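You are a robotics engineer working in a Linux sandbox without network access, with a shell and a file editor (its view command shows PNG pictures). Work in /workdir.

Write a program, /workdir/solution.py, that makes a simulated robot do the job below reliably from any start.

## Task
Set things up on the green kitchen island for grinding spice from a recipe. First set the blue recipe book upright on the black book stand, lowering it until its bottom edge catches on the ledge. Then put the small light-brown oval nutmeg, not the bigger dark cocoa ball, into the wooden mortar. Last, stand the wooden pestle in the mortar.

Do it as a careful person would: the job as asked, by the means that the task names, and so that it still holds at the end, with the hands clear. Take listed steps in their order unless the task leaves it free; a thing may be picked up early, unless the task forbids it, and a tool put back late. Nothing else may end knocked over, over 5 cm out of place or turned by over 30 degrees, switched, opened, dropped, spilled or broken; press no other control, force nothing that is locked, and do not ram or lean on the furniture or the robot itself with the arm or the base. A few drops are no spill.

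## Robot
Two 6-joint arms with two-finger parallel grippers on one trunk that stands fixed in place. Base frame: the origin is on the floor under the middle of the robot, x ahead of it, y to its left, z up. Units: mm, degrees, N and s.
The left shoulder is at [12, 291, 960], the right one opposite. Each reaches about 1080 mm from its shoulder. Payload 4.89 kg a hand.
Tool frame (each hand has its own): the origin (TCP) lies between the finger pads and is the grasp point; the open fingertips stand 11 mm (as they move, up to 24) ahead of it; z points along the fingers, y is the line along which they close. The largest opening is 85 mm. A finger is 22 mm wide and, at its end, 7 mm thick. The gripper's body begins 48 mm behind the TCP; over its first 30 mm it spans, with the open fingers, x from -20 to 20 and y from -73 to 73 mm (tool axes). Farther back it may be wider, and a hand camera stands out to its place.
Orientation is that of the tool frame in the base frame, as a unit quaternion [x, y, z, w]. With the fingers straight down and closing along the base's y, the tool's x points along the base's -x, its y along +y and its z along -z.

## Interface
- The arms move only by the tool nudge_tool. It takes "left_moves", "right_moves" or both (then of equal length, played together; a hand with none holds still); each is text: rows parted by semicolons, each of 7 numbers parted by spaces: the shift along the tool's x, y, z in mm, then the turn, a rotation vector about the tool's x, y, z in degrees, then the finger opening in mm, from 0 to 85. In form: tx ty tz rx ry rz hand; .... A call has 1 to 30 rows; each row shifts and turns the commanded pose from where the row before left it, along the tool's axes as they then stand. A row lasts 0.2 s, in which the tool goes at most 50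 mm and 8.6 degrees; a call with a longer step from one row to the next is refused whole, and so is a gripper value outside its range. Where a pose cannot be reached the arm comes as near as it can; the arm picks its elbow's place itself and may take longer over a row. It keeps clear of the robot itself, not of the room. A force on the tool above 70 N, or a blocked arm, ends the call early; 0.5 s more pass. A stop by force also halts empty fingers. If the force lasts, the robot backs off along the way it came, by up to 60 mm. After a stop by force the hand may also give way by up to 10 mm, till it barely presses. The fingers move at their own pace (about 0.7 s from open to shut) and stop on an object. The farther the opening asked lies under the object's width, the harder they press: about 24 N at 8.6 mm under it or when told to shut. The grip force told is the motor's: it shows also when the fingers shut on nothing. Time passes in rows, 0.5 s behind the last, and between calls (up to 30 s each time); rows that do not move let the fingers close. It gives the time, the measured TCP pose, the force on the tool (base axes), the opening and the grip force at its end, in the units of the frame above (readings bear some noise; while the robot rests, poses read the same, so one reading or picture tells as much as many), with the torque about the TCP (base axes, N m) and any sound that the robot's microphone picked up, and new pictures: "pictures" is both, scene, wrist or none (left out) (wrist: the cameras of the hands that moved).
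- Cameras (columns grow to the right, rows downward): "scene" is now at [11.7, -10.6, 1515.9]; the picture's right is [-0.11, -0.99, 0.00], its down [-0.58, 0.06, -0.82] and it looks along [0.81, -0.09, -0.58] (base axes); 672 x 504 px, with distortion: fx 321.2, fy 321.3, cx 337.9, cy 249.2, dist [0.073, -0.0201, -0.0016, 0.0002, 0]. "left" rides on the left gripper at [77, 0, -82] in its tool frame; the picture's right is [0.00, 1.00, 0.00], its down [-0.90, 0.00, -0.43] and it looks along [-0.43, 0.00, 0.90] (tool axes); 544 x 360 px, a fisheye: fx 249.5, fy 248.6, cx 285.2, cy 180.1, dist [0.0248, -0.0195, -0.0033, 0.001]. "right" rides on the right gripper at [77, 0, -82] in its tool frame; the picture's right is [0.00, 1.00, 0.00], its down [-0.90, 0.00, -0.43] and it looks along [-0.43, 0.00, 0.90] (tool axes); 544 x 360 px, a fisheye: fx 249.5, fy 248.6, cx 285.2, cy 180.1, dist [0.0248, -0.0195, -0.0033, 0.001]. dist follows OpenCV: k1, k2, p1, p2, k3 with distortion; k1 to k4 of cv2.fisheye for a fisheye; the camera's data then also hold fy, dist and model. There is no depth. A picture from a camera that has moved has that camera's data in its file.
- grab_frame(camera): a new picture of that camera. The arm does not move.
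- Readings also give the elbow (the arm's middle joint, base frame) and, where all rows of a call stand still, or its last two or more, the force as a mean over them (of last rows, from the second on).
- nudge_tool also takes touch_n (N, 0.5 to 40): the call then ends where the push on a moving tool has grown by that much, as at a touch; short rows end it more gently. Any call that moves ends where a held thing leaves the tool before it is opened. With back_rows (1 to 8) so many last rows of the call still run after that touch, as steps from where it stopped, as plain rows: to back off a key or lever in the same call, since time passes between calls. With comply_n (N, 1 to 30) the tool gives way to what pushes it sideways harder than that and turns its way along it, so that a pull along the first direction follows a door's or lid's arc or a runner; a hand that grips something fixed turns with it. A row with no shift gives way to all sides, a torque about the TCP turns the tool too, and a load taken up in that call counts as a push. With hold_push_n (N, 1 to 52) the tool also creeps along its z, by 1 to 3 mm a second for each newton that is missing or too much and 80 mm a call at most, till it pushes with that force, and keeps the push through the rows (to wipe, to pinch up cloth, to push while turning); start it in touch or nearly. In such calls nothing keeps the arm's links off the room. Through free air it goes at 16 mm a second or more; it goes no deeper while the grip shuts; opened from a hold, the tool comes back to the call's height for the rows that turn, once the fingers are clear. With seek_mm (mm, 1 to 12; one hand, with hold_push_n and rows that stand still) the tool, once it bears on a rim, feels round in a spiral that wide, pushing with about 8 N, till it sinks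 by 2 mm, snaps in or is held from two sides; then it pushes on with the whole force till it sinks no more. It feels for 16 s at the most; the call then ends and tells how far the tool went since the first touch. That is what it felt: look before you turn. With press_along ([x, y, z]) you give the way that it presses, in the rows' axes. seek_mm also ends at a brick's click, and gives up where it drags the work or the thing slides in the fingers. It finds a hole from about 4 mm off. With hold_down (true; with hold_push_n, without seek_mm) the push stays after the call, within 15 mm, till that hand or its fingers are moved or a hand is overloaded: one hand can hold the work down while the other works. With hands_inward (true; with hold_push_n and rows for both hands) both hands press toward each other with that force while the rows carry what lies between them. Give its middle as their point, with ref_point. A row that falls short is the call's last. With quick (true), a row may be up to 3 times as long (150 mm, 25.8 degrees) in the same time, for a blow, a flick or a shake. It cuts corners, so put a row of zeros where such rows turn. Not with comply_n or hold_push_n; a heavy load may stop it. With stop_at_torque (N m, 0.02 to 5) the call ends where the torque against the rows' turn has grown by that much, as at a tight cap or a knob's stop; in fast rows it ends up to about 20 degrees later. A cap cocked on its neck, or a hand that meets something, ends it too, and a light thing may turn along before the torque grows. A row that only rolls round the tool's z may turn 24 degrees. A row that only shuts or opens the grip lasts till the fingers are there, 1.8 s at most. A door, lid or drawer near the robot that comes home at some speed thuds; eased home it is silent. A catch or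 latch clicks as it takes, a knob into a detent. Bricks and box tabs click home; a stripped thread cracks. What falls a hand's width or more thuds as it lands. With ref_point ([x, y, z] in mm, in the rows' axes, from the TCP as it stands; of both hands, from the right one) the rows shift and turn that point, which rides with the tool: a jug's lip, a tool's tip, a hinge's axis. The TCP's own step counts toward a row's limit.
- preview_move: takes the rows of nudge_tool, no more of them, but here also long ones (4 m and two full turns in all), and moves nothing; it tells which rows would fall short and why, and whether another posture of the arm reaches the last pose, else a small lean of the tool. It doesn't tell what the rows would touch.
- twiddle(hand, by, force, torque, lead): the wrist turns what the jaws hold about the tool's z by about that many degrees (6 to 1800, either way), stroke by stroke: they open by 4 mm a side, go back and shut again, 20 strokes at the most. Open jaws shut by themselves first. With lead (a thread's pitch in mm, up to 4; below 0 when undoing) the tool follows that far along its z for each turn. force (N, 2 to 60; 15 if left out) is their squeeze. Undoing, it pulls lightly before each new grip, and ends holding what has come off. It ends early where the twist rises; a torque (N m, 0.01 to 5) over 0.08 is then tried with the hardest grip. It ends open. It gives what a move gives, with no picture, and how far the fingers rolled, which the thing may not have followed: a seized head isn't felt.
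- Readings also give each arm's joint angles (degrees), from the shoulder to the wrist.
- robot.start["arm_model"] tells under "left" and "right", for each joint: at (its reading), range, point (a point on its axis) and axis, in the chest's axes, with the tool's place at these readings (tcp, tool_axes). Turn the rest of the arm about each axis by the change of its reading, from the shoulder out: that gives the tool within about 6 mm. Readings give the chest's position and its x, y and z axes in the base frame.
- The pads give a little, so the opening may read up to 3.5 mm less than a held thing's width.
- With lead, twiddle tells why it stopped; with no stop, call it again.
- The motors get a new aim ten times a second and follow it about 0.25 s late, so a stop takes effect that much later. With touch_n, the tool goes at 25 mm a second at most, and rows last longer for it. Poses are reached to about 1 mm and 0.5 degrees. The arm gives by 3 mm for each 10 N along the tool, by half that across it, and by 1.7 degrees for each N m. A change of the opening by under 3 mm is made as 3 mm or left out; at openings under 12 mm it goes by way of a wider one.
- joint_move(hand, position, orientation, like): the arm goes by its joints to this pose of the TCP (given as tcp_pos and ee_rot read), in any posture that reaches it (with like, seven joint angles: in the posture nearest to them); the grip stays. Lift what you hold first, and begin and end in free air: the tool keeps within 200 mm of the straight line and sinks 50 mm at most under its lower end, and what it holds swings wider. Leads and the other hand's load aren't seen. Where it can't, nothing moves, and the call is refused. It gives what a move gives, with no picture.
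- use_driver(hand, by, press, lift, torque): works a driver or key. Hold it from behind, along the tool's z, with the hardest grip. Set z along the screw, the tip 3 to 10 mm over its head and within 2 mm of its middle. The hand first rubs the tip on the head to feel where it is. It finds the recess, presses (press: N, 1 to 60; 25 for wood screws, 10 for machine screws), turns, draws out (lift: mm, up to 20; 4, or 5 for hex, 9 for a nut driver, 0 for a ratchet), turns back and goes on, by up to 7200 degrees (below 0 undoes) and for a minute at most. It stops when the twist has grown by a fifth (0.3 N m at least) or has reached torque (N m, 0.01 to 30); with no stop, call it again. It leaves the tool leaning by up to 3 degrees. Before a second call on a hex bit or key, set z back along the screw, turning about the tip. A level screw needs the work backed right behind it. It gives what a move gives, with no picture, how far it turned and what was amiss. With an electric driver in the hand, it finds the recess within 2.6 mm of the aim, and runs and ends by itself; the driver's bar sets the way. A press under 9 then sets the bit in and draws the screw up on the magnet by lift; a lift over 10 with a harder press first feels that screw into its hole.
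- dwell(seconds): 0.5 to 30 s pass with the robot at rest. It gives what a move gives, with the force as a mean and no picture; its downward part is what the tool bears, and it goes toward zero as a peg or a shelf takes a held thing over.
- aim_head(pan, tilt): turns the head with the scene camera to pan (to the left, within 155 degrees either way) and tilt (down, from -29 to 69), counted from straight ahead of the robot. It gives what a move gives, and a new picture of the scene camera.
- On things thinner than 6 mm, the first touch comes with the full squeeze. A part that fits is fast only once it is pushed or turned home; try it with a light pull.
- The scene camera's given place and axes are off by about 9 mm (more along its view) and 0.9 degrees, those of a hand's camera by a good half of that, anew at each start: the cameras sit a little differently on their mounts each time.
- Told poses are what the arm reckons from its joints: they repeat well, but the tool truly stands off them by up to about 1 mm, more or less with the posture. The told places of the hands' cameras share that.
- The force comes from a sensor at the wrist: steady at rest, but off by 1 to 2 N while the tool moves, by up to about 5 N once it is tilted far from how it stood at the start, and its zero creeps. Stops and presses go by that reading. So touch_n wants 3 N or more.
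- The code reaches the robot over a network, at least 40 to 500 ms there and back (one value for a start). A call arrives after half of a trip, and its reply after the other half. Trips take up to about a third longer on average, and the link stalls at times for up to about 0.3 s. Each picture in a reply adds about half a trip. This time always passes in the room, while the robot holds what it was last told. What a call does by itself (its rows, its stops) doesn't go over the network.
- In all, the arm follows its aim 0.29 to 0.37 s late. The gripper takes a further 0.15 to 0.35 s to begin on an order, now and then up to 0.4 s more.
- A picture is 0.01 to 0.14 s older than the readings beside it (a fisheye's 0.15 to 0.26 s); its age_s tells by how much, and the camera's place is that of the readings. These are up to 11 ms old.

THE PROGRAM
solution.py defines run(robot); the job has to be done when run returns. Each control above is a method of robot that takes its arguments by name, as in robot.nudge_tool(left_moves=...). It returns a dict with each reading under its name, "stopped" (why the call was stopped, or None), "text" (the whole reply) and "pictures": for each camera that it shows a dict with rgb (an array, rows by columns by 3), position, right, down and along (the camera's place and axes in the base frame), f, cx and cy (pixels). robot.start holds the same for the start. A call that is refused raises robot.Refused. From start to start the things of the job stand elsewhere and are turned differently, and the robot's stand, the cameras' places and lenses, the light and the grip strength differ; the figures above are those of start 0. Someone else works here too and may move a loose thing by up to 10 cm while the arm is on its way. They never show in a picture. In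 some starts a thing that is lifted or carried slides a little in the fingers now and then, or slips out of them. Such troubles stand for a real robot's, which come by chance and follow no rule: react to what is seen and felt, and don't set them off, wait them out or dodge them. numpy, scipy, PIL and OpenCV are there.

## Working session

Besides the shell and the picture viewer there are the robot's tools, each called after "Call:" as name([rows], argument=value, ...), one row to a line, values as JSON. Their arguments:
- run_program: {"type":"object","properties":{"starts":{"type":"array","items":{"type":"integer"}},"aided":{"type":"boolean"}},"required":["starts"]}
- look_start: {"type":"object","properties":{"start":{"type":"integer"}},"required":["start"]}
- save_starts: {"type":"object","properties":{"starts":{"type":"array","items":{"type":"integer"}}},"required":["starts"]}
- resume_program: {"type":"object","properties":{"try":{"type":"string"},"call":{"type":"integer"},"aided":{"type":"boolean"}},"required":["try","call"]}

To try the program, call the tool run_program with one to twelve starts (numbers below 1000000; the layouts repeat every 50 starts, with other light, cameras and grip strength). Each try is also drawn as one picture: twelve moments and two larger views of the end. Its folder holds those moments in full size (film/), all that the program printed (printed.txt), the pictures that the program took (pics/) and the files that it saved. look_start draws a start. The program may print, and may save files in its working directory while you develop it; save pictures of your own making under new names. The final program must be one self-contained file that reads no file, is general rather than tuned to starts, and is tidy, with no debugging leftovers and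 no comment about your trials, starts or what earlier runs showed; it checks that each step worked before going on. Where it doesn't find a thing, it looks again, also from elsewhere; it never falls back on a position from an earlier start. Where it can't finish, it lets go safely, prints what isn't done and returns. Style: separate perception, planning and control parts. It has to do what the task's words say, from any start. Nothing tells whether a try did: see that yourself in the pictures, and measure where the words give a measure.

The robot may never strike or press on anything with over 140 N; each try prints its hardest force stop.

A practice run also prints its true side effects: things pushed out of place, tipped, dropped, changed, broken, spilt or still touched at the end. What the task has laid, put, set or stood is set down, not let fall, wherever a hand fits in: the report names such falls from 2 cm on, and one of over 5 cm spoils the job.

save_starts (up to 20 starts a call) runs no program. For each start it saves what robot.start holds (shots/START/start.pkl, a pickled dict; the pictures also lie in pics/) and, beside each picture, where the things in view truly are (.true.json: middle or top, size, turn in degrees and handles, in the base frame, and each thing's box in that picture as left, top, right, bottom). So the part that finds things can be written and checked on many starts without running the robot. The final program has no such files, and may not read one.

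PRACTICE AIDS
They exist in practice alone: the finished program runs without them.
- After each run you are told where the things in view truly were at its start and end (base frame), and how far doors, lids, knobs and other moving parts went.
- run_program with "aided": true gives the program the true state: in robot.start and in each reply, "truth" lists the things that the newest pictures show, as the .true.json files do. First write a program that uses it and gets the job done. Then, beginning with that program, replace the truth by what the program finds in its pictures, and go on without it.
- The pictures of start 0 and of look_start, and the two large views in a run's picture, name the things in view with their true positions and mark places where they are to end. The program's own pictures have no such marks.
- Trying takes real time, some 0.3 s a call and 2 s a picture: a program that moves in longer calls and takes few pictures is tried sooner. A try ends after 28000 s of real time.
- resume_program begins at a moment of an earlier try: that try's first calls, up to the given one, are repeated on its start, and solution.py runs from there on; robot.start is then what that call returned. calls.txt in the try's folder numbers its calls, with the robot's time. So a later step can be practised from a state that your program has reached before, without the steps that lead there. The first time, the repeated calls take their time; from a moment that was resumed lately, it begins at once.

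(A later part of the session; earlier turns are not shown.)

```bash
cd /workdir; cat src/60_world.py
```

```text
# =============================================================================
# Perception: the things and the room between them
# =============================================================================

CELL = 8.0
CORNER = np.array([300.0, -680.0, TABLE + CELL / 2])
CELLS = (112, 176, 20)
NEAR = 130.0
FAIR, CLEAR = 0.4, 0.62


def cell_centres(layer):
    return CORNER + CELL * lattice(range(CELLS[0]), range(CELLS[1]), [layer])[:, :, 0]


class Thing:
    """A shape, where it was last seen, and the ways in which it can lie.

    rests are its poses on the table, over the base frame's origin, and seats its poses in the frame of
    the host that it is to end on. spread and freedom tell how far a fit may leave the former and the latter.
    """

    def __init__(self, name, shape, rests, spread, host=None, seats=(), freedom=None):
        self.name, self.shape, self.rests, self.spread = name, shape, rests, spread
        self.host, self.seats, self.freedom = host, np.array(seats), freedom
        self.pivots = shape.radius > 50
        self.placed, self.sure, self.charted = None, False, False

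    def near_host(self, within):
        return self.host is not None and norm((self.centre - self.host.centre)[:2]) < within

    @property
    def centre(self):
        return apply(self.placed, self.shape.middle)

    def distance(self, points, limit):
        """The distance from each point to the thing; limit where it is surely farther."""
        result = np.full(points.shape[:-1], float(limit))
        near = norm(points - self.centre) < self.shape.radius + limit
        result[near] = self.shape.distance(apply(inverse(self.placed), points[near]))
        return result


def rough_poses(thing, views, allowed):
    """Yields poses on the table in which the pictures show the thing's colours in its shape, best first."""

    @cache
    def layer(colour, index):
        """How well a layer of cells shows a colour: in any view for the table, else in the near ones."""
        cells = cell_centres(index)
        pixels = [view.project(cells) for view in views]
        shown = np.array([pick(view.uncovered, at) for view, at in zip(views, pixels)])
        match = shown * [pick(view.colours[colour], at) for view, at in zip(views, pixels)]
        near = np.array([(450 / np.maximum(norm(cells - view.eye), 350)) ** 3 for view in views])
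        mean = np.sum(near * match, axis=0) / (np.sum(near * shown, axis=0) + 0.3)
        return np.pad(match.max(axis=0) if colour == 'table' else mean, border)

    border = math.ceil(2 * thing.shape.radius / CELL) + 4
    scores = np.zeros((len(thing.rests),) + CELLS[:2], np.float32)
    points = np.array([mark[0] for mark in thing.shape.marks])
    for score, rest in zip(scores, thing.rests):
        cells = np.round((apply(rest, points) - Z * CORNER[2]) / CELL).astype(int) + [border, border, 0]
        for (i, j, k), (_, colour, weight) in zip(cells, thing.shape.marks):
            score += weight * layer(colour, max(k, 0))[i:i + CELLS[0], j:j + CELLS[1]]
    scores[:, ~allowed] = -1
    while True:
        best, i, j = np.unravel_index(scores.argmax(), scores.shape)
        yield shift(CORNER[:2] + CELL * np.array([i, j]), 0) @ thing.rests[best]
        alike = [norm(difference(thing.rests[best], rest)[3:]) < 40 for rest in thing.rests]
        scores[alike, max(i - 4, 0):i + 5, max(j - 4, 0):j + 5] = -1


class Clutter:
    """The room over the table through which no picture has seen the bare top."""

    def __init__(self):
        self.top = np.zeros(CELLS[:2], np.uint8)
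        self.full = np.ones(CELLS, bool)
        self._field = None

    def carve(self, view):
        bare = view.colours['table'] * view.uncovered
        self.top |= pick(bare, view.project(cell_centres(0))) > 0.7
        cells = np.argwhere(self.full)
        self.full[tuple(cells[pick(bare, view.project(CORNER + CELL * cells)) > 0.7].T)] = False
        self._field = None

    def leave_out(self, thing):
        """Drops the cells of a thing that has a model of its own."""
        cells = np.argwhere(self.full)
        points = CORNER + CELL * cells
        own = np.any([thing.distance(points - Z * drop, 20) < 14 for drop in range(0, 260, 20)], axis=0)
        self.full[tuple(cells[own].T)] = False
        self._field = None

    def table(self):
        """The spots that belong to the table top."""
        seen = np.argwhere(ndimage.binary_opening(self.top, iterations=2))[:, ::-1].astype(np.int32)
        if not len(seen):
            return np.ones(CELLS[:2], bool)
        corners = cv2.boxPoints(cv2.minAreaRect(seen)).round().astype(np.int32)
        return cv2.fillConvexPoly(np.zeros_like(self.top), corners, 1) > 0

    def bare(self, points):
        """Whether the bare top has been seen under each point."""
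        index = np.moveaxis((points - CORNER)[..., :2] / CELL, -1, 0)
        return ndimage.map_coordinates(self.top, index, order=0) > 0

    def heights(self):
        """How many cells high the clutter stands on each spot of the table."""
        full = self.full & ndimage.binary_erosion(self.table(), iterations=2, border_value=1)[..., None]
        standing = ndimage.binary_opening(full[..., :5].any(axis=-1), np.ones((2, 2)))
        full &= ndimage.binary_dilation(standing, iterations=3)[..., None]
        labels, _ = ndimage.label(full)
        full &= np.isin(labels, labels[..., :5][standing])
        return np.max(full * np.arange(1, CELLS[2] + 1), axis=-1)

    def distance(self, points):
        if self._field is None:
            empty = np.arange(CELLS[2] + 14) >= self.heights()[..., None]
            self._field = CELL * (ndimage.distance_transform_edt(empty) - ndimage.distance_transform_edt(~empty)
                                  + np.where(empty, -0.5, 0.5))
        index = np.moveaxis((points - CORNER) / CELL, -1, 0)
        return ndimage.map_coordinates(self._field, index, order=1, cval=200)


class World:
    """All that is known of the things and of the clutter round them."""

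    def __init__(self):
        yaws, bearings = range(0, 360, 15), range(0, 360, 30)
        on_table = shift(0, 0, TABLE)
        self.stand = Thing('book stand', STAND, [turn(Z, yaw) @ on_table for yaw in yaws], (40, 40, 0.3, 0, 0, 20))
        self.mortar = Thing('mortar', MORTAR, [on_table], (40, 40, 0.3, 0, 0, 0))
        self.pot = Thing('pot', POT, [on_table], (40, 40, 0.3, 0, 0, 0))
        self.book = Thing(
            'recipe book', BOOK,
            [turn(Z, yaw) @ shift(0, 0, TABLE + 4) @ turn(X, -lean) @ shift(0, -8, 115)
             for yaw in yaws for lean in (15, 30, 45, 65, 90)], (30, 30, 30, 20, 10, 20),
            self.stand, [on_ledge(24.5, 0, aside) for aside in (0, -25, 25)] + [on_ledge(18, inset=26)],
            (20, 20, 10, 10, 10, 10))
        self.pestle = Thing(
            'pestle', PESTLE, [frame(heading(yaw), Z, Z * (TABLE + 20.5)) for yaw in yaws], (0.5, 40, 40, 20, 0.5, 0),
            self.mortar, [on_foot(bearing, *way) for bearing in bearings for way in ((21, 0), (15, 22), (-38, 52))],
            (20, 20, 6, 20, 20, 0))
        self.nutmeg = Thing(
            'nutmeg', NUTMEG, [frame(heading(yaw), Z, Z * (TABLE + 10.3)) for yaw in range(0, 180, 45)],
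            (0.2, 40, 40, 90, 0, 0),
            self.mortar, [on_floor(bearing, 22) for bearing in bearings] + [on_floor(0, 0)], (2, 20, 20, 60, 0, 0))
        self.things = (self.mortar, self.stand, self.pot, self.book, self.pestle, self.nutmeg)
        self.clutter = Clutter()
        self.peppercorns = np.zeros(3)

    def known(self, *but):
        return [thing for thing in self.things if thing.placed is not None and thing not in but]

    def fit(self, thing, guesses, views, spread, axes=None):
        """The best sighting that one of the guessed poses leads to."""

        def refine(guess, reaches):
            nearest = sorted(views, key=lambda view: norm(view.eye - apply(guess, thing.shape.middle)))[:6]
            return align(thing.shape, guess, spread, nearest, self.known(thing, self.nutmeg), reaches,
                         guess if axes is None else axes)

        if len(guesses) > 2:
            rough = sorted((refine(guess, REACHES[:4]) for guess in guesses), key=lambda sighting: -sighting.rating)
            guesses = [sighting.placed for sighting in rough[:2]]
        return max((refine(guess, REACHES) for guess in guesses), key=lambda sighting: sighting.rating)

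    def search(self, thing, views, within=np.inf):
        """The best sighting of the thing on the table, anywhere or near where it was."""
        spots = cell_centres(1)
        allowed = self.clutter.table()
        if np.isfinite(within):
            allowed &= norm((spots - thing.centre)[..., :2]) < within
        if thing.charted:
            allowed &= self.clutter.distance(spots) > 0
        if thing is not self.book:
            for other in self.known(thing, self.nutmeg):
                allowed &= other.distance(spots, 10) > 5
        guesses, sightings = rough_poses(thing, views, allowed), []
        while len(sightings) < 4 and not any(sighting.rating > CLEAR for sighting in sightings):
            sightings.append(self.fit(thing, list(itertools.islice(guesses, 8)), views, thing.spread))
        return max(sightings, key=lambda sighting: sighting.rating)

    def _settle(self, thing, sighting, views, least=FAIR):
        """Takes a sighting as true if the pictures bear it out; what sits on the thing has moved with it."""
        thing.sure = sighting.rating > least
        if not thing.sure:
            return False
        if thing.charted and norm((sighting.placed - thing.placed)[:3, 3]) > 8:
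            for guest in self.known():
                if guest.host is thing and guest.sure and guest.near_host(60):
                    guest.placed = sighting.placed @ inverse(thing.placed) @ guest.placed
        thing.placed = sighting.placed
        if not thing.charted:
            self.clutter.leave_out(thing)
            thing.charted = True
        if self.mortar in (thing, thing.host):
            self.peppercorns = 0.8 * self.peppercorns + sum(speckled_side(self.mortar, view, [self.pestle]) for view in views)
        return True

    def chart(self, views):
        """Finds all things, and the clutter, in the pictures of a survey."""
        for view in views:
            self.clutter.carve(view)
        for thing in self.things:
            thing.placed = self.search(thing, views).placed
        for thing in self.things:
            self._settle(thing, self.fit(thing, [thing.placed], views, thing.spread), views)

    def locate(self, thing, views, within=NEAR, least=FAIR):
        """Looks for the thing where it was, on its host and on the table near by; tells whether it is found.

        It takes better evidence to believe that the thing has moved than that it has not.
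        """
        stayed = self.fit(thing, [thing.placed], views, thing.freedom if thing.near_host(70) else thing.spread)
        rivals = [(stayed, 0)]
        if stayed.rating < CLEAR:
            rivals.append((self.search(thing, views, within), 0.16))
            if thing.near_host(within + 50):
                rivals.append((self.fit(thing, thing.host.placed @ thing.seats, views, thing.freedom), 0.05))
        best, doubt = max(rivals, key=lambda rival: rival[0].rating - rival[1])
        return self._settle(thing, best, views, least + doubt)

    def follow(self, hand, views, least=FAIR):
        """Finds how the held thing has slid and turned between the finger pads; tells whether the views show it."""
        thing, tool = hand.load, hand.tool
        firm, loose = (1.5, 0.7, 1.5, 0.7, 0.7, 0.7), (12, 0.7, 12, 0.7, 12, 0.7)
        sightings = [self.fit(thing, [tool @ hand.hold], views, spread, tool) for spread in (firm, loose)]
        if max(sighting.rating for sighting in sightings) < CLEAR:
            guesses = [shift(-drop * Z) @ tool @ turn(Y, swing) @ hand.hold
                       for drop in (0, 20, 40) for swing in range(-56, 57, 8)]
            sightings.append(self.fit(thing, guesses, views, loose, tool))
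        doubts = np.array([0, 0.5, 0.8][:len(sightings)]) / math.sqrt(sightings[0].seen + 10)
        best = sightings[np.argmax([sighting.rating for sighting in sightings] - doubts)]
        if best.rating > least:
            thing.placed, hand.hold = best.placed, inverse(tool) @ best.placed
        return best.rating > least
```

```bash
cd /workdir; cat src/70_errands.py src/80_planner.py
```

```text
# =============================================================================
# Planning: the three errands
# =============================================================================

@dataclass
class Options:
    """Poses to choose from, cheapest first."""
    poses: np.ndarray
    costs: np.ndarray

    @classmethod
    def of(cls, pairs):
        return cls(*map(np.array, zip(*sorted(pairs, key=lambda pair: pair[1]))))


class Errand:
    """Bringing one thing to its host.

    grasps are tool poses in the thing's frame and goals() are poses of the thing. The thing comes to a
    goal in a straight line from hover, an offset in its own frame, and may touch down so many mm early or
    late and so many degrees askew; with no late, it is let go at the goal without touching. The fingers come in opened to one of wide,
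    are told the squeezes until they press, read between narrow and broad while they hold, and open to release.
    Goals that cost more than bearable call for another grasp. misses are the tool poses of grasps that failed,
    and snags the places where the thing touched too early.
    """
    can_pass = False
    swing, bearable = np.inf, 1000

    def __init__(self, world, thing):
        self.world, self.thing, self.target = world, thing, thing.host
        self.grasps = Options.of(self._grasps())
        self.origin, self.misses, self.snags, self.releases = None, [], [], 0

    def relative(self, thing):
        return inverse(self.target.placed) @ thing.placed

    def goals(self):
        return Options.of((self.target.placed @ seat, cost) for seat, cost in self._seats())

    def is_down(self, goal):
        return dot(apply(inverse(goal), self.thing.placed[:3, 3]), unit(self.hover)) < self.early

    def is_true(self, goal):
        """Whether the held thing points the way it should."""
        return angle(self.thing.placed[:3, 2], goal[:3, 2]) < self.askew


class BookErrand(Errand):
    words = 'the recipe book on the stand'
    wide, squeezes, narrow, broad, release = (40, 26), (0,), 10, 21, 25
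    hover, lift, early, late, askew = 32 * Z, 170, 8, 14, 8
    can_pass = True
    swing, bearable = 70, 80

    def __init__(self, world):
        super().__init__(world, world.book)

    def _grasps(self):
        spots = [(across, depth) for across in (-62, -46, -24, 0, 24, 46, 62) for depth in (13, 21, 31, 42)]
        spots += [(across, depth) for across in (-44, 44) for depth in (65, 110)]
        ways = list(itertools.product(spots, range(-90, 91, 15)))
        ways += [((68 * end, depth), -slant * end) for end in (1, -1) for depth in (13, 21, 31) for slant in (64, 70, 76)]
        for ((across, depth), slant), side in itertools.product(ways, (1, -1)):
            z = turn(Y, -slant)[:3, :3] @ -Z
            tool = frame(z, side * np.cross(Y, z), (across, 0, BOOK_HALF[2] - depth))
            if np.min(BOOK.distance(apply(tool, PALM[:, :3])) - PALM[:, 3]) > 5:
                shallow = np.interp(depth, (13, 21, 31, 42), (36, 18, 7, 0))
                yield tool, shallow + np.interp(abs(across), (0, 46, 62, 68), (0, 2, 6, 16))

    def _seats(self):
        """Square and in the middle of the ledge; askew and off the middle only where the reach is short."""
        ways = [(lean, 0, 0) for lean in (21, 18, 15, 12)]
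        ways += [(lean, skew * way, aside * end) for way in (1, -1) for end in (1, -1)
                 for lean, skew, aside in ((21, 0, 12), (18, 4, 12), (14, 8, 12), (16, 9, 16), (16, 9, 26))]
        for lean, skew, aside in dict.fromkeys(ways):
            yield on_ledge(lean, skew, aside, 1.5), 0.8 * (21 - lean) + 4 * abs(skew) + abs(aside) + 30 * (abs(skew) > 8)

    def done(self):
        book = self.relative(self.thing)
        corners = apply(book, BOOK_HALF * [(-1, 1, -1), (1, 1, -1)])
        seated = np.all((corners[:, 1] > LIP_FACE + 5) & (corners[:, 1] < 0) & (abs(corners[:, 2] - LEDGE_TOP) < 9))
        return seated and abs(book[0, 3]) < 35 and angle(book[:3, 2], turn(X, -22)[:3, 2]) < 9 and book[1, 1] > 0


class NutmegErrand(Errand):
    words = 'the nutmeg in the mortar'
    wide, squeezes, narrow, broad, release = (46, 34), (24, 20.5, 17.5), 18, 26, 33
    hover, lift, early, late, askew = 100 * X, 120, 12, None, 180

    def __init__(self, world):
        super().__init__(world, world.nutmeg)

    def _grasps(self):
        for spin, skew, pitch, roll, back in itertools.product((0, 180), (0, -15, 15, -30, 30), (0, -15, 15, -30, 30),
                                                               (0, -12, 12), (16, 18, 20)):
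            tool = turn(X, spin + skew) @ turn(Y, pitch) @ turn(Z, roll) @ frame(-X, Z, back * X)
            yield tool, 0.5 * abs(skew) + 0.3 * abs(pitch) + 0.8 * abs(roll) + 3 * (back - 16)

    def _seats(self):
        """Near the wall and among the peppercorns, which leaves the bare floor to the pestle."""
        for bearing, radius, tilt, spin in itertools.product(range(0, 360, 30), (21, 17, 12), (0, 6, 12, 19), (0, 180)):
            astray = angle(heading(bearing), self.world.peppercorns)
            yield on_floor(bearing, radius, tilt, spin), 2 * (21 - radius) + 0.2 * abs(tilt - 12) + 0.2 * astray

    def done(self):
        at = self.relative(self.thing)[:3, 3]
        return norm(at[:2]) < 45 and at[2] > MORTAR_FLOOR


class PestleErrand(Errand):
    words = 'the pestle in the mortar'
    wide, squeezes, narrow, broad, release = (50, 38), (0,), 22, 32, 62
    hover, lift, early, late, askew = 92 * Z, 120, 9, 14, 3.5

    def __init__(self, world):
        super().__init__(world, world.pestle)

    def _grasps(self):
        rolls = sorted({*range(-180, 180, 30), -20, -10, 10, 20})
        for along, pitch, roll, back, side in itertools.product((3, 18, 35, 55), (0, 15, 30, 45), rolls, (7, 11), (1, -1)):
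            tool = shift(0, 0, along) @ turn(Z, roll) @ turn(Y, -pitch) @ frame(-X, side * Z, back * X)
            yield tool, 0.3 * abs(along - 15) + 0.1 * abs(pitch - 30) + 0.2 * min(abs(roll), 30) + back - 7

    def _seats(self):
        """Upright on the bare part of the floor, clear of the nutmeg."""
        taken = np.array([self.relative(self.world.nutmeg)[:3, 3], *self.snags]) * [1, 1, 0]
        bearing = max(range(0, 360, 10), key=lambda bearing: angle(heading(bearing), self.world.peppercorns)
                      - np.sum(6 * np.maximum(33 - norm(22 * heading(bearing) - taken), 0)))
        for spin in range(0, 360, 15):
            yield on_foot(bearing, 22) @ turn(Z, spin), 0

    def done(self):
        """It is to stand on its foot; if it has tipped over several times, leaning on the rim will do."""
        pestle = self.relative(self.thing)
        foot, lean = apply(pestle, -100 * Z), angle(pestle[:3, 2], Z)
        return norm(foot[:2]) < 50 and foot[2] < MORTAR_FLOOR + 30 and lean < (12, 12, 12, 40, 40, 60)[min(self.releases, 5)]
# =============================================================================
# Planning: grasps, placements, viewpoints and routes
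# =============================================================================

STANDOFF = 90.0
SAFE = 18.0
PASS_COST = 35.0
OFFERS = np.array([shift(x, y, z) @ turn(Z, yaw) @ turn(X, -lean) for x in (420, 520) for y in (-130, 0, 130)
                   for z in (1130, 1260) for yaw in range(0, 360, 30) for lean in (-20, 0, 20)])


@dataclass
class Grasp:
    hand: object
    grasp: np.ndarray
    gap: float
    cost: float


def separation(spheres, others):
    """The least gap between each set of spheres and one other set."""
    points = spheres[..., :3]
    near = np.all((points > others[:, :3].min(axis=0) - 180) & (points < others[:, :3].max(axis=0) + 180), axis=-1)
    gaps = np.full(near.shape, 120.0)
    parts = np.array_split(points[near], near.sum() // 2000 + 1)
    gaps[near] = np.concatenate([(cdist(part, others[:, :3]) - others[:, 3]).min(axis=1) for part in parts])
    return np.min(gaps - spheres[..., 3], axis=-1)


def apart(grasps, held):
    """Whether a gripper in each grasp of a flat thing stays clear of one that holds it and then draws back."""
    leaving = np.vstack([carried(held @ shift(0, 0, -back), FOOTPRINT) for back in (0, 30, 60, STANDOFF)])
    return separation(carried(grasps, FOOTPRINT), leaving) > 14


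def homeward(arm, points):
    return unit((arm.base - points) * [1, 1, 0])


def effort(arm, starts, ends):
    """The cost of going from posture to posture, high where the tool would have to turn the long way round."""
    first, middle, last = (arm.tool(postures)[..., :3, :3] for postures in (starts, (starts + ends) / 2, ends))
    one, two, direct = (np.degrees(np.arccos(np.clip((np.sum(a * b, axis=(-2, -1)) - 1) / 2, -1, 1)))
                        for a, b in ((first, middle), (middle, last), (first, last)))
    return np.nan_to_num(arm.travel(starts, ends) / 200 + 0.5 * np.maximum(one + two - direct - 30, 0))


class Planner:
    """leeway is how much of the safety margins a grasp or a placement may use up."""

    def __init__(self, world):
        self.world, self.leeway = world, 0
        self.random = np.random.default_rng(0)

    def slack(self, arm, postures, riding, without=(), rival=None):
        """How much room each posture leaves, over a margin that grows with the size of the part.

        riding are the balls on the tool, without the things to ignore, rival the other arm's balls.
        """
        result = np.full(postures.shape[:-1], -np.inf)
        reached = ~np.isnan(postures[..., 0])
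        if not reached.any():
            return result
        spheres = arm.balls(postures[reached], riding)
        points, radii = spheres[..., :3], spheres[0, :, 3]
        low = (points[..., 2] < TABLE + 380) & (points[..., 0] > 280)
        gaps = np.full(low.shape, 130.0)
        gaps[low] = np.min([self.world.clutter.distance(points[low])]
                           + [thing.distance(points[low], 130) for thing in self.world.known(*without)], axis=0)
        above = np.where(low, points[..., 2] - TABLE, 130) + np.where(radii < 4, 7, 0)
        room = np.min(np.minimum(gaps, above) - 1.15 * radii, axis=-1)
        riders = spheres[:, arm.OWN:][:, riding[:, 3] >= 8]
        own = norm(riders[:, :, None, :3] - spheres[:, None, :arm.UPPER, :3]) - riders[..., 3:] - radii[:arm.UPPER]
        room[(own.min(axis=(1, 2)) < 27) | np.any(low & (points[..., 2] - radii < TABLE + 1), axis=-1)] = -20
        others = MAST if rival is None else np.vstack([MAST, rival])
        result[reached] = np.minimum(room, separation(spheres, others) - 10)
        return result

    def tightness(self, slack):
        """The cost of having so little room to spare."""
        return np.where(slack > -self.leeway, 2 * np.maximum(8 - slack, 0), np.inf)

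    def grasp_costs(self, hand, errand, placed, grasps, rival=None):
        """The cost of taking the thing, at this pose, by each grasp, and the opening to come with."""
        tools = placed @ grasps
        postures = hand.arm.solve(np.stack([tools @ shift(0, 0, -back) for back in (0, 25, 50, STANDOFF)]))
        postures[:, np.isnan(postures).any(axis=(0, 2)) | (np.ptp(postures, axis=0).max(axis=-1) > 40)] = np.nan
        costs = []
        for extra, gap in enumerate(errand.wide):
            slack = np.min(self.slack(hand.arm, postures, gripper_balls(gap), [errand.thing], rival), axis=0)
            slack = np.minimum(slack, self.slack(hand.arm, np.where(slack[:, None] > -20, postures[0], np.nan),
                                                 gripper_balls(errand.narrow), [errand.thing], rival))
            costs.append(self.tightness(slack) + 6 * extra)
        cost = np.min(costs, axis=0) + np.nan_to_num(hand.arm.travel(postures[-1], hand.posture)) / 250
        for miss in errand.misses:
            cost += 20 * ((norm((tools - miss)[:, :3, 3]) < 16) & (angle(tools[:, :3, 2], miss[:3, 2]) < 12))
        return cost, np.array(errand.wide)[np.argmin(costs, axis=0)]

    def goal_costs(self, hand, errand, grasps, goals, favour=0):
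        """The cost of setting the thing down, for pairs of grasps and goals, and the postures to hover in."""
        tools = goals @ grasps
        stages = [goals @ shift(errand.hover * part) @ grasps for part in (0.1, 0.5, 1)]
        postures = hand.arm.solve(np.stack([tools, *stages, tools @ shift(0, 0, -STANDOFF)]))
        postures[:, np.isnan(postures).any(axis=(0, 2)) | (np.ptp(postures, axis=0).max(axis=-1) > 50)] = np.nan
        slack = np.full(len(tools), np.inf)
        for posture, gap in zip(postures, [errand.release] + [errand.narrow + 5] * 3 + [errand.release]):
            posture[slack <= -self.leeway] = np.nan
            slack = np.minimum(slack, self.slack(hand.arm, posture, gripper_balls(gap), [errand.thing]) + 2 + favour)
        strain = np.maximum(20 - postures[:4, :, 2].min(axis=0), 0)
        return self.tightness(slack) + np.nan_to_num(strain), postures[3]

    def placing_costs(self, hand, errand, grasps, starts=None):
        """The least cost of setting the thing down from each grasp."""
        goals = errand.goals()
        best = np.full(len(grasps), np.inf)
        for goal, cost in zip(goals.poses, goals.costs):
            left = best > cost + 15
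            if left.any():
                costs, hovers = self.goal_costs(hand, errand, grasps[left], goal)
                if starts is not None:
                    costs += effort(hand.arm, starts[left], hovers)
                best[left] = np.minimum(best[left], cost + costs)
        return best

    def prospects(self, hands, errand):
        """For each hand and grasp, the cost of setting the thing down at once, and by way of the other hand."""
        grasps = errand.grasps
        direct = np.array([self.placing_costs(hand, errand, grasps.poses) for hand in hands])
        if np.isinf(direct.min()):
            raise NoWay(f'the {errand.target.name} is out of reach of both hands')
        errand.bearable = max(errand.bearable, direct.min() + 30)
        direct[direct > errand.bearable] = np.inf
        clear = np.array([apart(grasps.poses, held) for held in grasps.poses])
        steps, passing = np.where(clear & clear.T, PASS_COST + grasps.costs, np.inf), np.inf
        for _ in range(3):
            passing = np.min(steps + np.minimum(direct, passing)[::-1, None], axis=-1)
        return direct, passing

    def choose_grasp(self, hands, errand):
        """The best way to pick the thing up, with a view to setting it down."""
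        grasps, best = errand.grasps, None
        tools = errand.thing.placed @ grasps.poses
        passes = self.prospects(hands, errand)[1] if errand.can_pass else np.full((2, len(tools)), np.inf)
        for hand, passing in zip(hands, passes):
            costs, gaps = self.grasp_costs(hand, errand, errand.thing.placed, grasps.poses)
            lifted = hand.arm.solve(shift(errand.lift * Z + 60 * homeward(hand.arm, errand.thing.centre)) @ tools)
            costs += grasps.costs + 40 * np.isnan(lifted[:, 0])
            order = [i for i in np.argsort(costs)[:150 if errand.can_pass else 25] if np.isfinite(costs[i])]
            if order:
                placing = self.placing_costs(hand, errand, grasps.poses[order], hand.arm.solve(tools[order]))
                totals = costs[order] + np.minimum(placing, passing[order])
                if totals.min() < (best.cost if best else np.inf):
                    i = order[totals.argmin()]
                    best = Grasp(hand, grasps.poses[i], gaps[i], totals.min())
        if best is None:
            raise NoWay(f'no hand can take the {errand.thing.name} where it lies')
        return best

    def still_fits(self, errand, plan):
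        return np.isfinite(self.grasp_costs(plan.hand, errand, errand.thing.placed, plan.grasp[None])[0][0])

    def choose_goal(self, hand, errand):
        """The best pose to set the held thing down in; one that it hovers over already is not given up lightly."""
        goals = errand.goals()
        below = np.array([close(errand.thing.placed, goal @ shift(errand.hover)) for goal in goals.poses])
        costs, hovers = self.goal_costs(hand, errand, inverse(hand.hold), goals.poses, 3 * below)
        costs += goals.costs
        if costs.min() > errand.bearable:
            raise WrongGrasp(f'the {errand.target.name} is out of reach with this grasp')
        costs[costs > errand.bearable] = np.inf
        return goals.poses[np.argmin(costs + effort(hand.arm, hand.posture, hovers))]

    def choose_pass(self, giver, taker, errand, offers=OFFERS):
        """Where the giver should hold the thing out, and how the taker should take it."""
        grasps, held = errand.grasps, inverse(giver.hold)
        onward = np.min(self.prospects((taker, giver), errand), axis=0)[0]
        costs = np.where(apart(grasps.poses, held), grasps.costs + onward, np.inf)
        order = [i for i in np.argsort(costs)[:50] if np.isfinite(costs[i])]
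        postures = giver.arm.solve(offers @ held)
        reaching = effort(giver.arm, giver.posture, postures)
        reaching[np.isnan(giver.arm.solve(offers @ held @ shift(0, 0, -STANDOFF))[:, 0])] += 40
        reaching[self.slack(giver.arm, postures, giver.riding(), [errand.thing]) < 5 + SAFE * (len(offers) > 1)] = np.inf
        best = None
        for i in np.argsort(reaching)[:60]:
            if not order or not np.isfinite(reaching[i]):
                break
            rival = giver.arm.balls(postures[i], gripper_balls(errand.wide[0]))
            taking, gaps = self.grasp_costs(taker, errand, offers[i], grasps.poses[order], rival)
            totals = reaching[i] + taking + costs[order]
            if totals.min() < (best[1].cost if best else np.inf):
                best = postures[i], Grasp(taker, grasps.poses[order[totals.argmin()]], gaps[totals.argmin()], totals.min())
        if best is None:
            raise NoWay(f'the hands cannot pass the {errand.thing.name}')
        return best

    def viewpoints(self, hand, thing, placed, rival, taken, along=None):
        """Postures from which the hand's camera sees the thing, so placed, well, best first.

        The camera is to look from elsewhere than the eyes already taken and, if one is given, along a line.
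        """
        centre = apply(placed, thing.shape.middle)
        ways = np.array([turn(Z, bearing)[:3, :3] @ turn(Y, -height)[:3, 0]
                         for bearing in range(0, 360, 20) for height in (18, 30, 45, 60, 80)])
        eyes = centre + np.vstack([ways * distance for distance in (280, 370, 480)])
        cameras = frame(centre - eyes, X + 0.01 * Z, eyes)
        marks, colours, _ = map(np.array, zip(*thing.shape.marks[:40:2]))
        points = apply(placed, marks)
        rays = points - eyes[:, None]
        sight = points[:, None] - rays[:, :, None] * np.linspace(0.08, 1, 30)[:, None]
        covered = separation(np.concatenate([sight, np.zeros_like(sight[..., :1])], -1), rival) < 0
        covered |= hidden(points, eyes, self.world.known(thing))
        plain = np.array([thing.shape.colour_along(eye, marks) != colours for eye in apply(inverse(placed), eyes)])
        behind = points - rays * ((points[:, 2] - TABLE) / np.minimum(rays[..., 2], -1))[..., None]
        area = np.sqrt([np.linalg.det(np.cov(flat.T)) for flat in apply(inverse(cameras), points)[..., :2]])
        costs = (40 * covered.mean(axis=1) + 15 * plain.mean(axis=1) + 12 * (1 - self.world.clutter.bare(behind).mean(axis=1))
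                 + 20 * (1 - area / area.max()) + norm(eyes - centre) / 50)
        for eye in taken:
            costs += 0.6 * np.maximum(55 - angle(eyes - centre, eye - centre), 0)
        if along is not None:
            costs += 60 * (1 - abs(dot(unit(eyes - centre), along)))
        tools = np.stack([cameras @ turn(Z, roll) @ turn(X, -12) @ inverse(CAMERA) for roll in range(0, 360, 45)])
        postures = hand.arm.solve(tools)
        costs = (costs + hand.arm.travel(postures, hand.posture) / 120).ravel()
        postures = postures.reshape(-1, 6)[np.argsort(costs)[:600]]
        return postures[self.slack(hand.arm, postures, hand.riding(), rival=rival) > 2 * SAFE]

    def route(self, hand, goal, rival, swing=np.inf, short=0):
        """Legs of closely spaced postures that lead to the goal posture, or so far short of it, and the room at each.

        swing limits the lever by which the load's weight turns it in the fingers; leeway widens it.
        """
        if np.isnan(goal[0]):
            raise NoWay('the arm does not reach so far')
        arm, riding, without = hand.arm, hand.riding(), [hand.load]
        ends = np.array([hand.posture, goal])
        end_tools = arm.tool(ends)
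        end_slack = self.slack(arm, ends, riding, without, rival)

        def lever(tools):
            arms = tools[..., :3, :3] @ apply(hand.hold, hand.load.shape.middle) if hand.load else 0 * Z
            return abs(dot(np.cross(arms, Z), tools[..., :3, 1]))

        def allowed(postures):
            tools = arm.tool(postures)
            away = norm(tools[:, None, :3, 3] - end_tools[:, :3, 3])
            needed = np.minimum(SAFE, np.min(end_slack - 2 + 0.1 * away, axis=1))
            return ((self.slack(arm, postures, riding, without, rival) >= needed)
                    & (lever(tools) <= max(swing, *(lever(end_tools) + 8)) + 10 * self.leeway))

        def stretch(a, b, step):
            return np.linspace(a, b, math.ceil(arm.travel(a, b) / step) + 1)[1:]

        def free(a, b):
            return all(allowed(stretch(a, b, step)).all() for step in (90, 14) if arm.travel(a, b) > 0)

        stops = list(ends) if free(*ends) else self._detour(arm, ends, allowed, free)
        legs = []
        for leg in (stretch(a, b, 4) for a, b in zip(stops, stops[1:])):
            near = np.cumsum(norm(arm.tool(leg)[:, :3, 3] - end_tools[1, :3, 3]) < short) > 0
            if not near.all():
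                legs.append((leg[~near], self.slack(arm, leg[~near], riding, without, rival)))
            if near.any():
                break
        return legs

    def _scatter(self, arm, ends, count, boldness):
        """Random postures over and between the two ends."""
        first, last = arm.tool(ends)
        share = np.clip(self.random.uniform(-0.4, 1.4, (count, 1)), 0, 1)
        tools = arm.tool(ends[0] + share * (ends[1] - ends[0]))
        tools[::2, :3, :3] = first[:3, :3] @ Rotation.from_rotvec(share[::2] * difference(first, last)[3:], True).as_matrix()
        size = boldness * self.random.uniform(0.1, 1.2, (count, 1))
        tools[:, :3, 3] += size * self.random.normal(150 * Z + 130 * homeward(arm, tools[:, :3, 3]), 70)
        tools[:, :3, :3] @= Rotation.from_rotvec(size ** 2 * self.random.normal(0, 8, (count, 3)), True).as_matrix()
        postures = arm.solve(tools)
        return postures[~np.isnan(postures[:, 0])]

    def _detour(self, arm, ends, allowed, free):
        """The corners of a free way between the ends, found by growing a tree of postures from each."""
        trees = [[ends[:1]], [ends[1:]]]
        for boldness in (1, 1, 1.5, 2):
            nodes = self._scatter(arm, ends, 500, boldness)
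            nodes = nodes[allowed(nodes)][:120]
            for node in sorted(nodes, key=lambda node: arm.travel(ends, node).sum() + self.random.uniform(0, 400)):
                ways = []
                for tree in trees:
                    nearest = sorted(tree, key=lambda way: arm.travel(way[-1], node))[:2]
                    way = next((np.vstack([way, node]) for way in nearest if free(way[-1], node)), None)
                    if way is not None:
                        tree.append(way)
                        ways.append(way)
                if len(ways) == 2:
                    corners, rest = [ends[0]], np.vstack([ways[0][1:], ways[1][-2::-1]])
                    while len(rest):
                        farthest = next((i for i in range(len(rest) - 1, 0, -1) if free(corners[-1], rest[i])), 0)
                        corners, rest = corners + [rest[farthest]], rest[farthest + 1:]
                    return corners
        raise NoWay('there is no free way for the arm')
```

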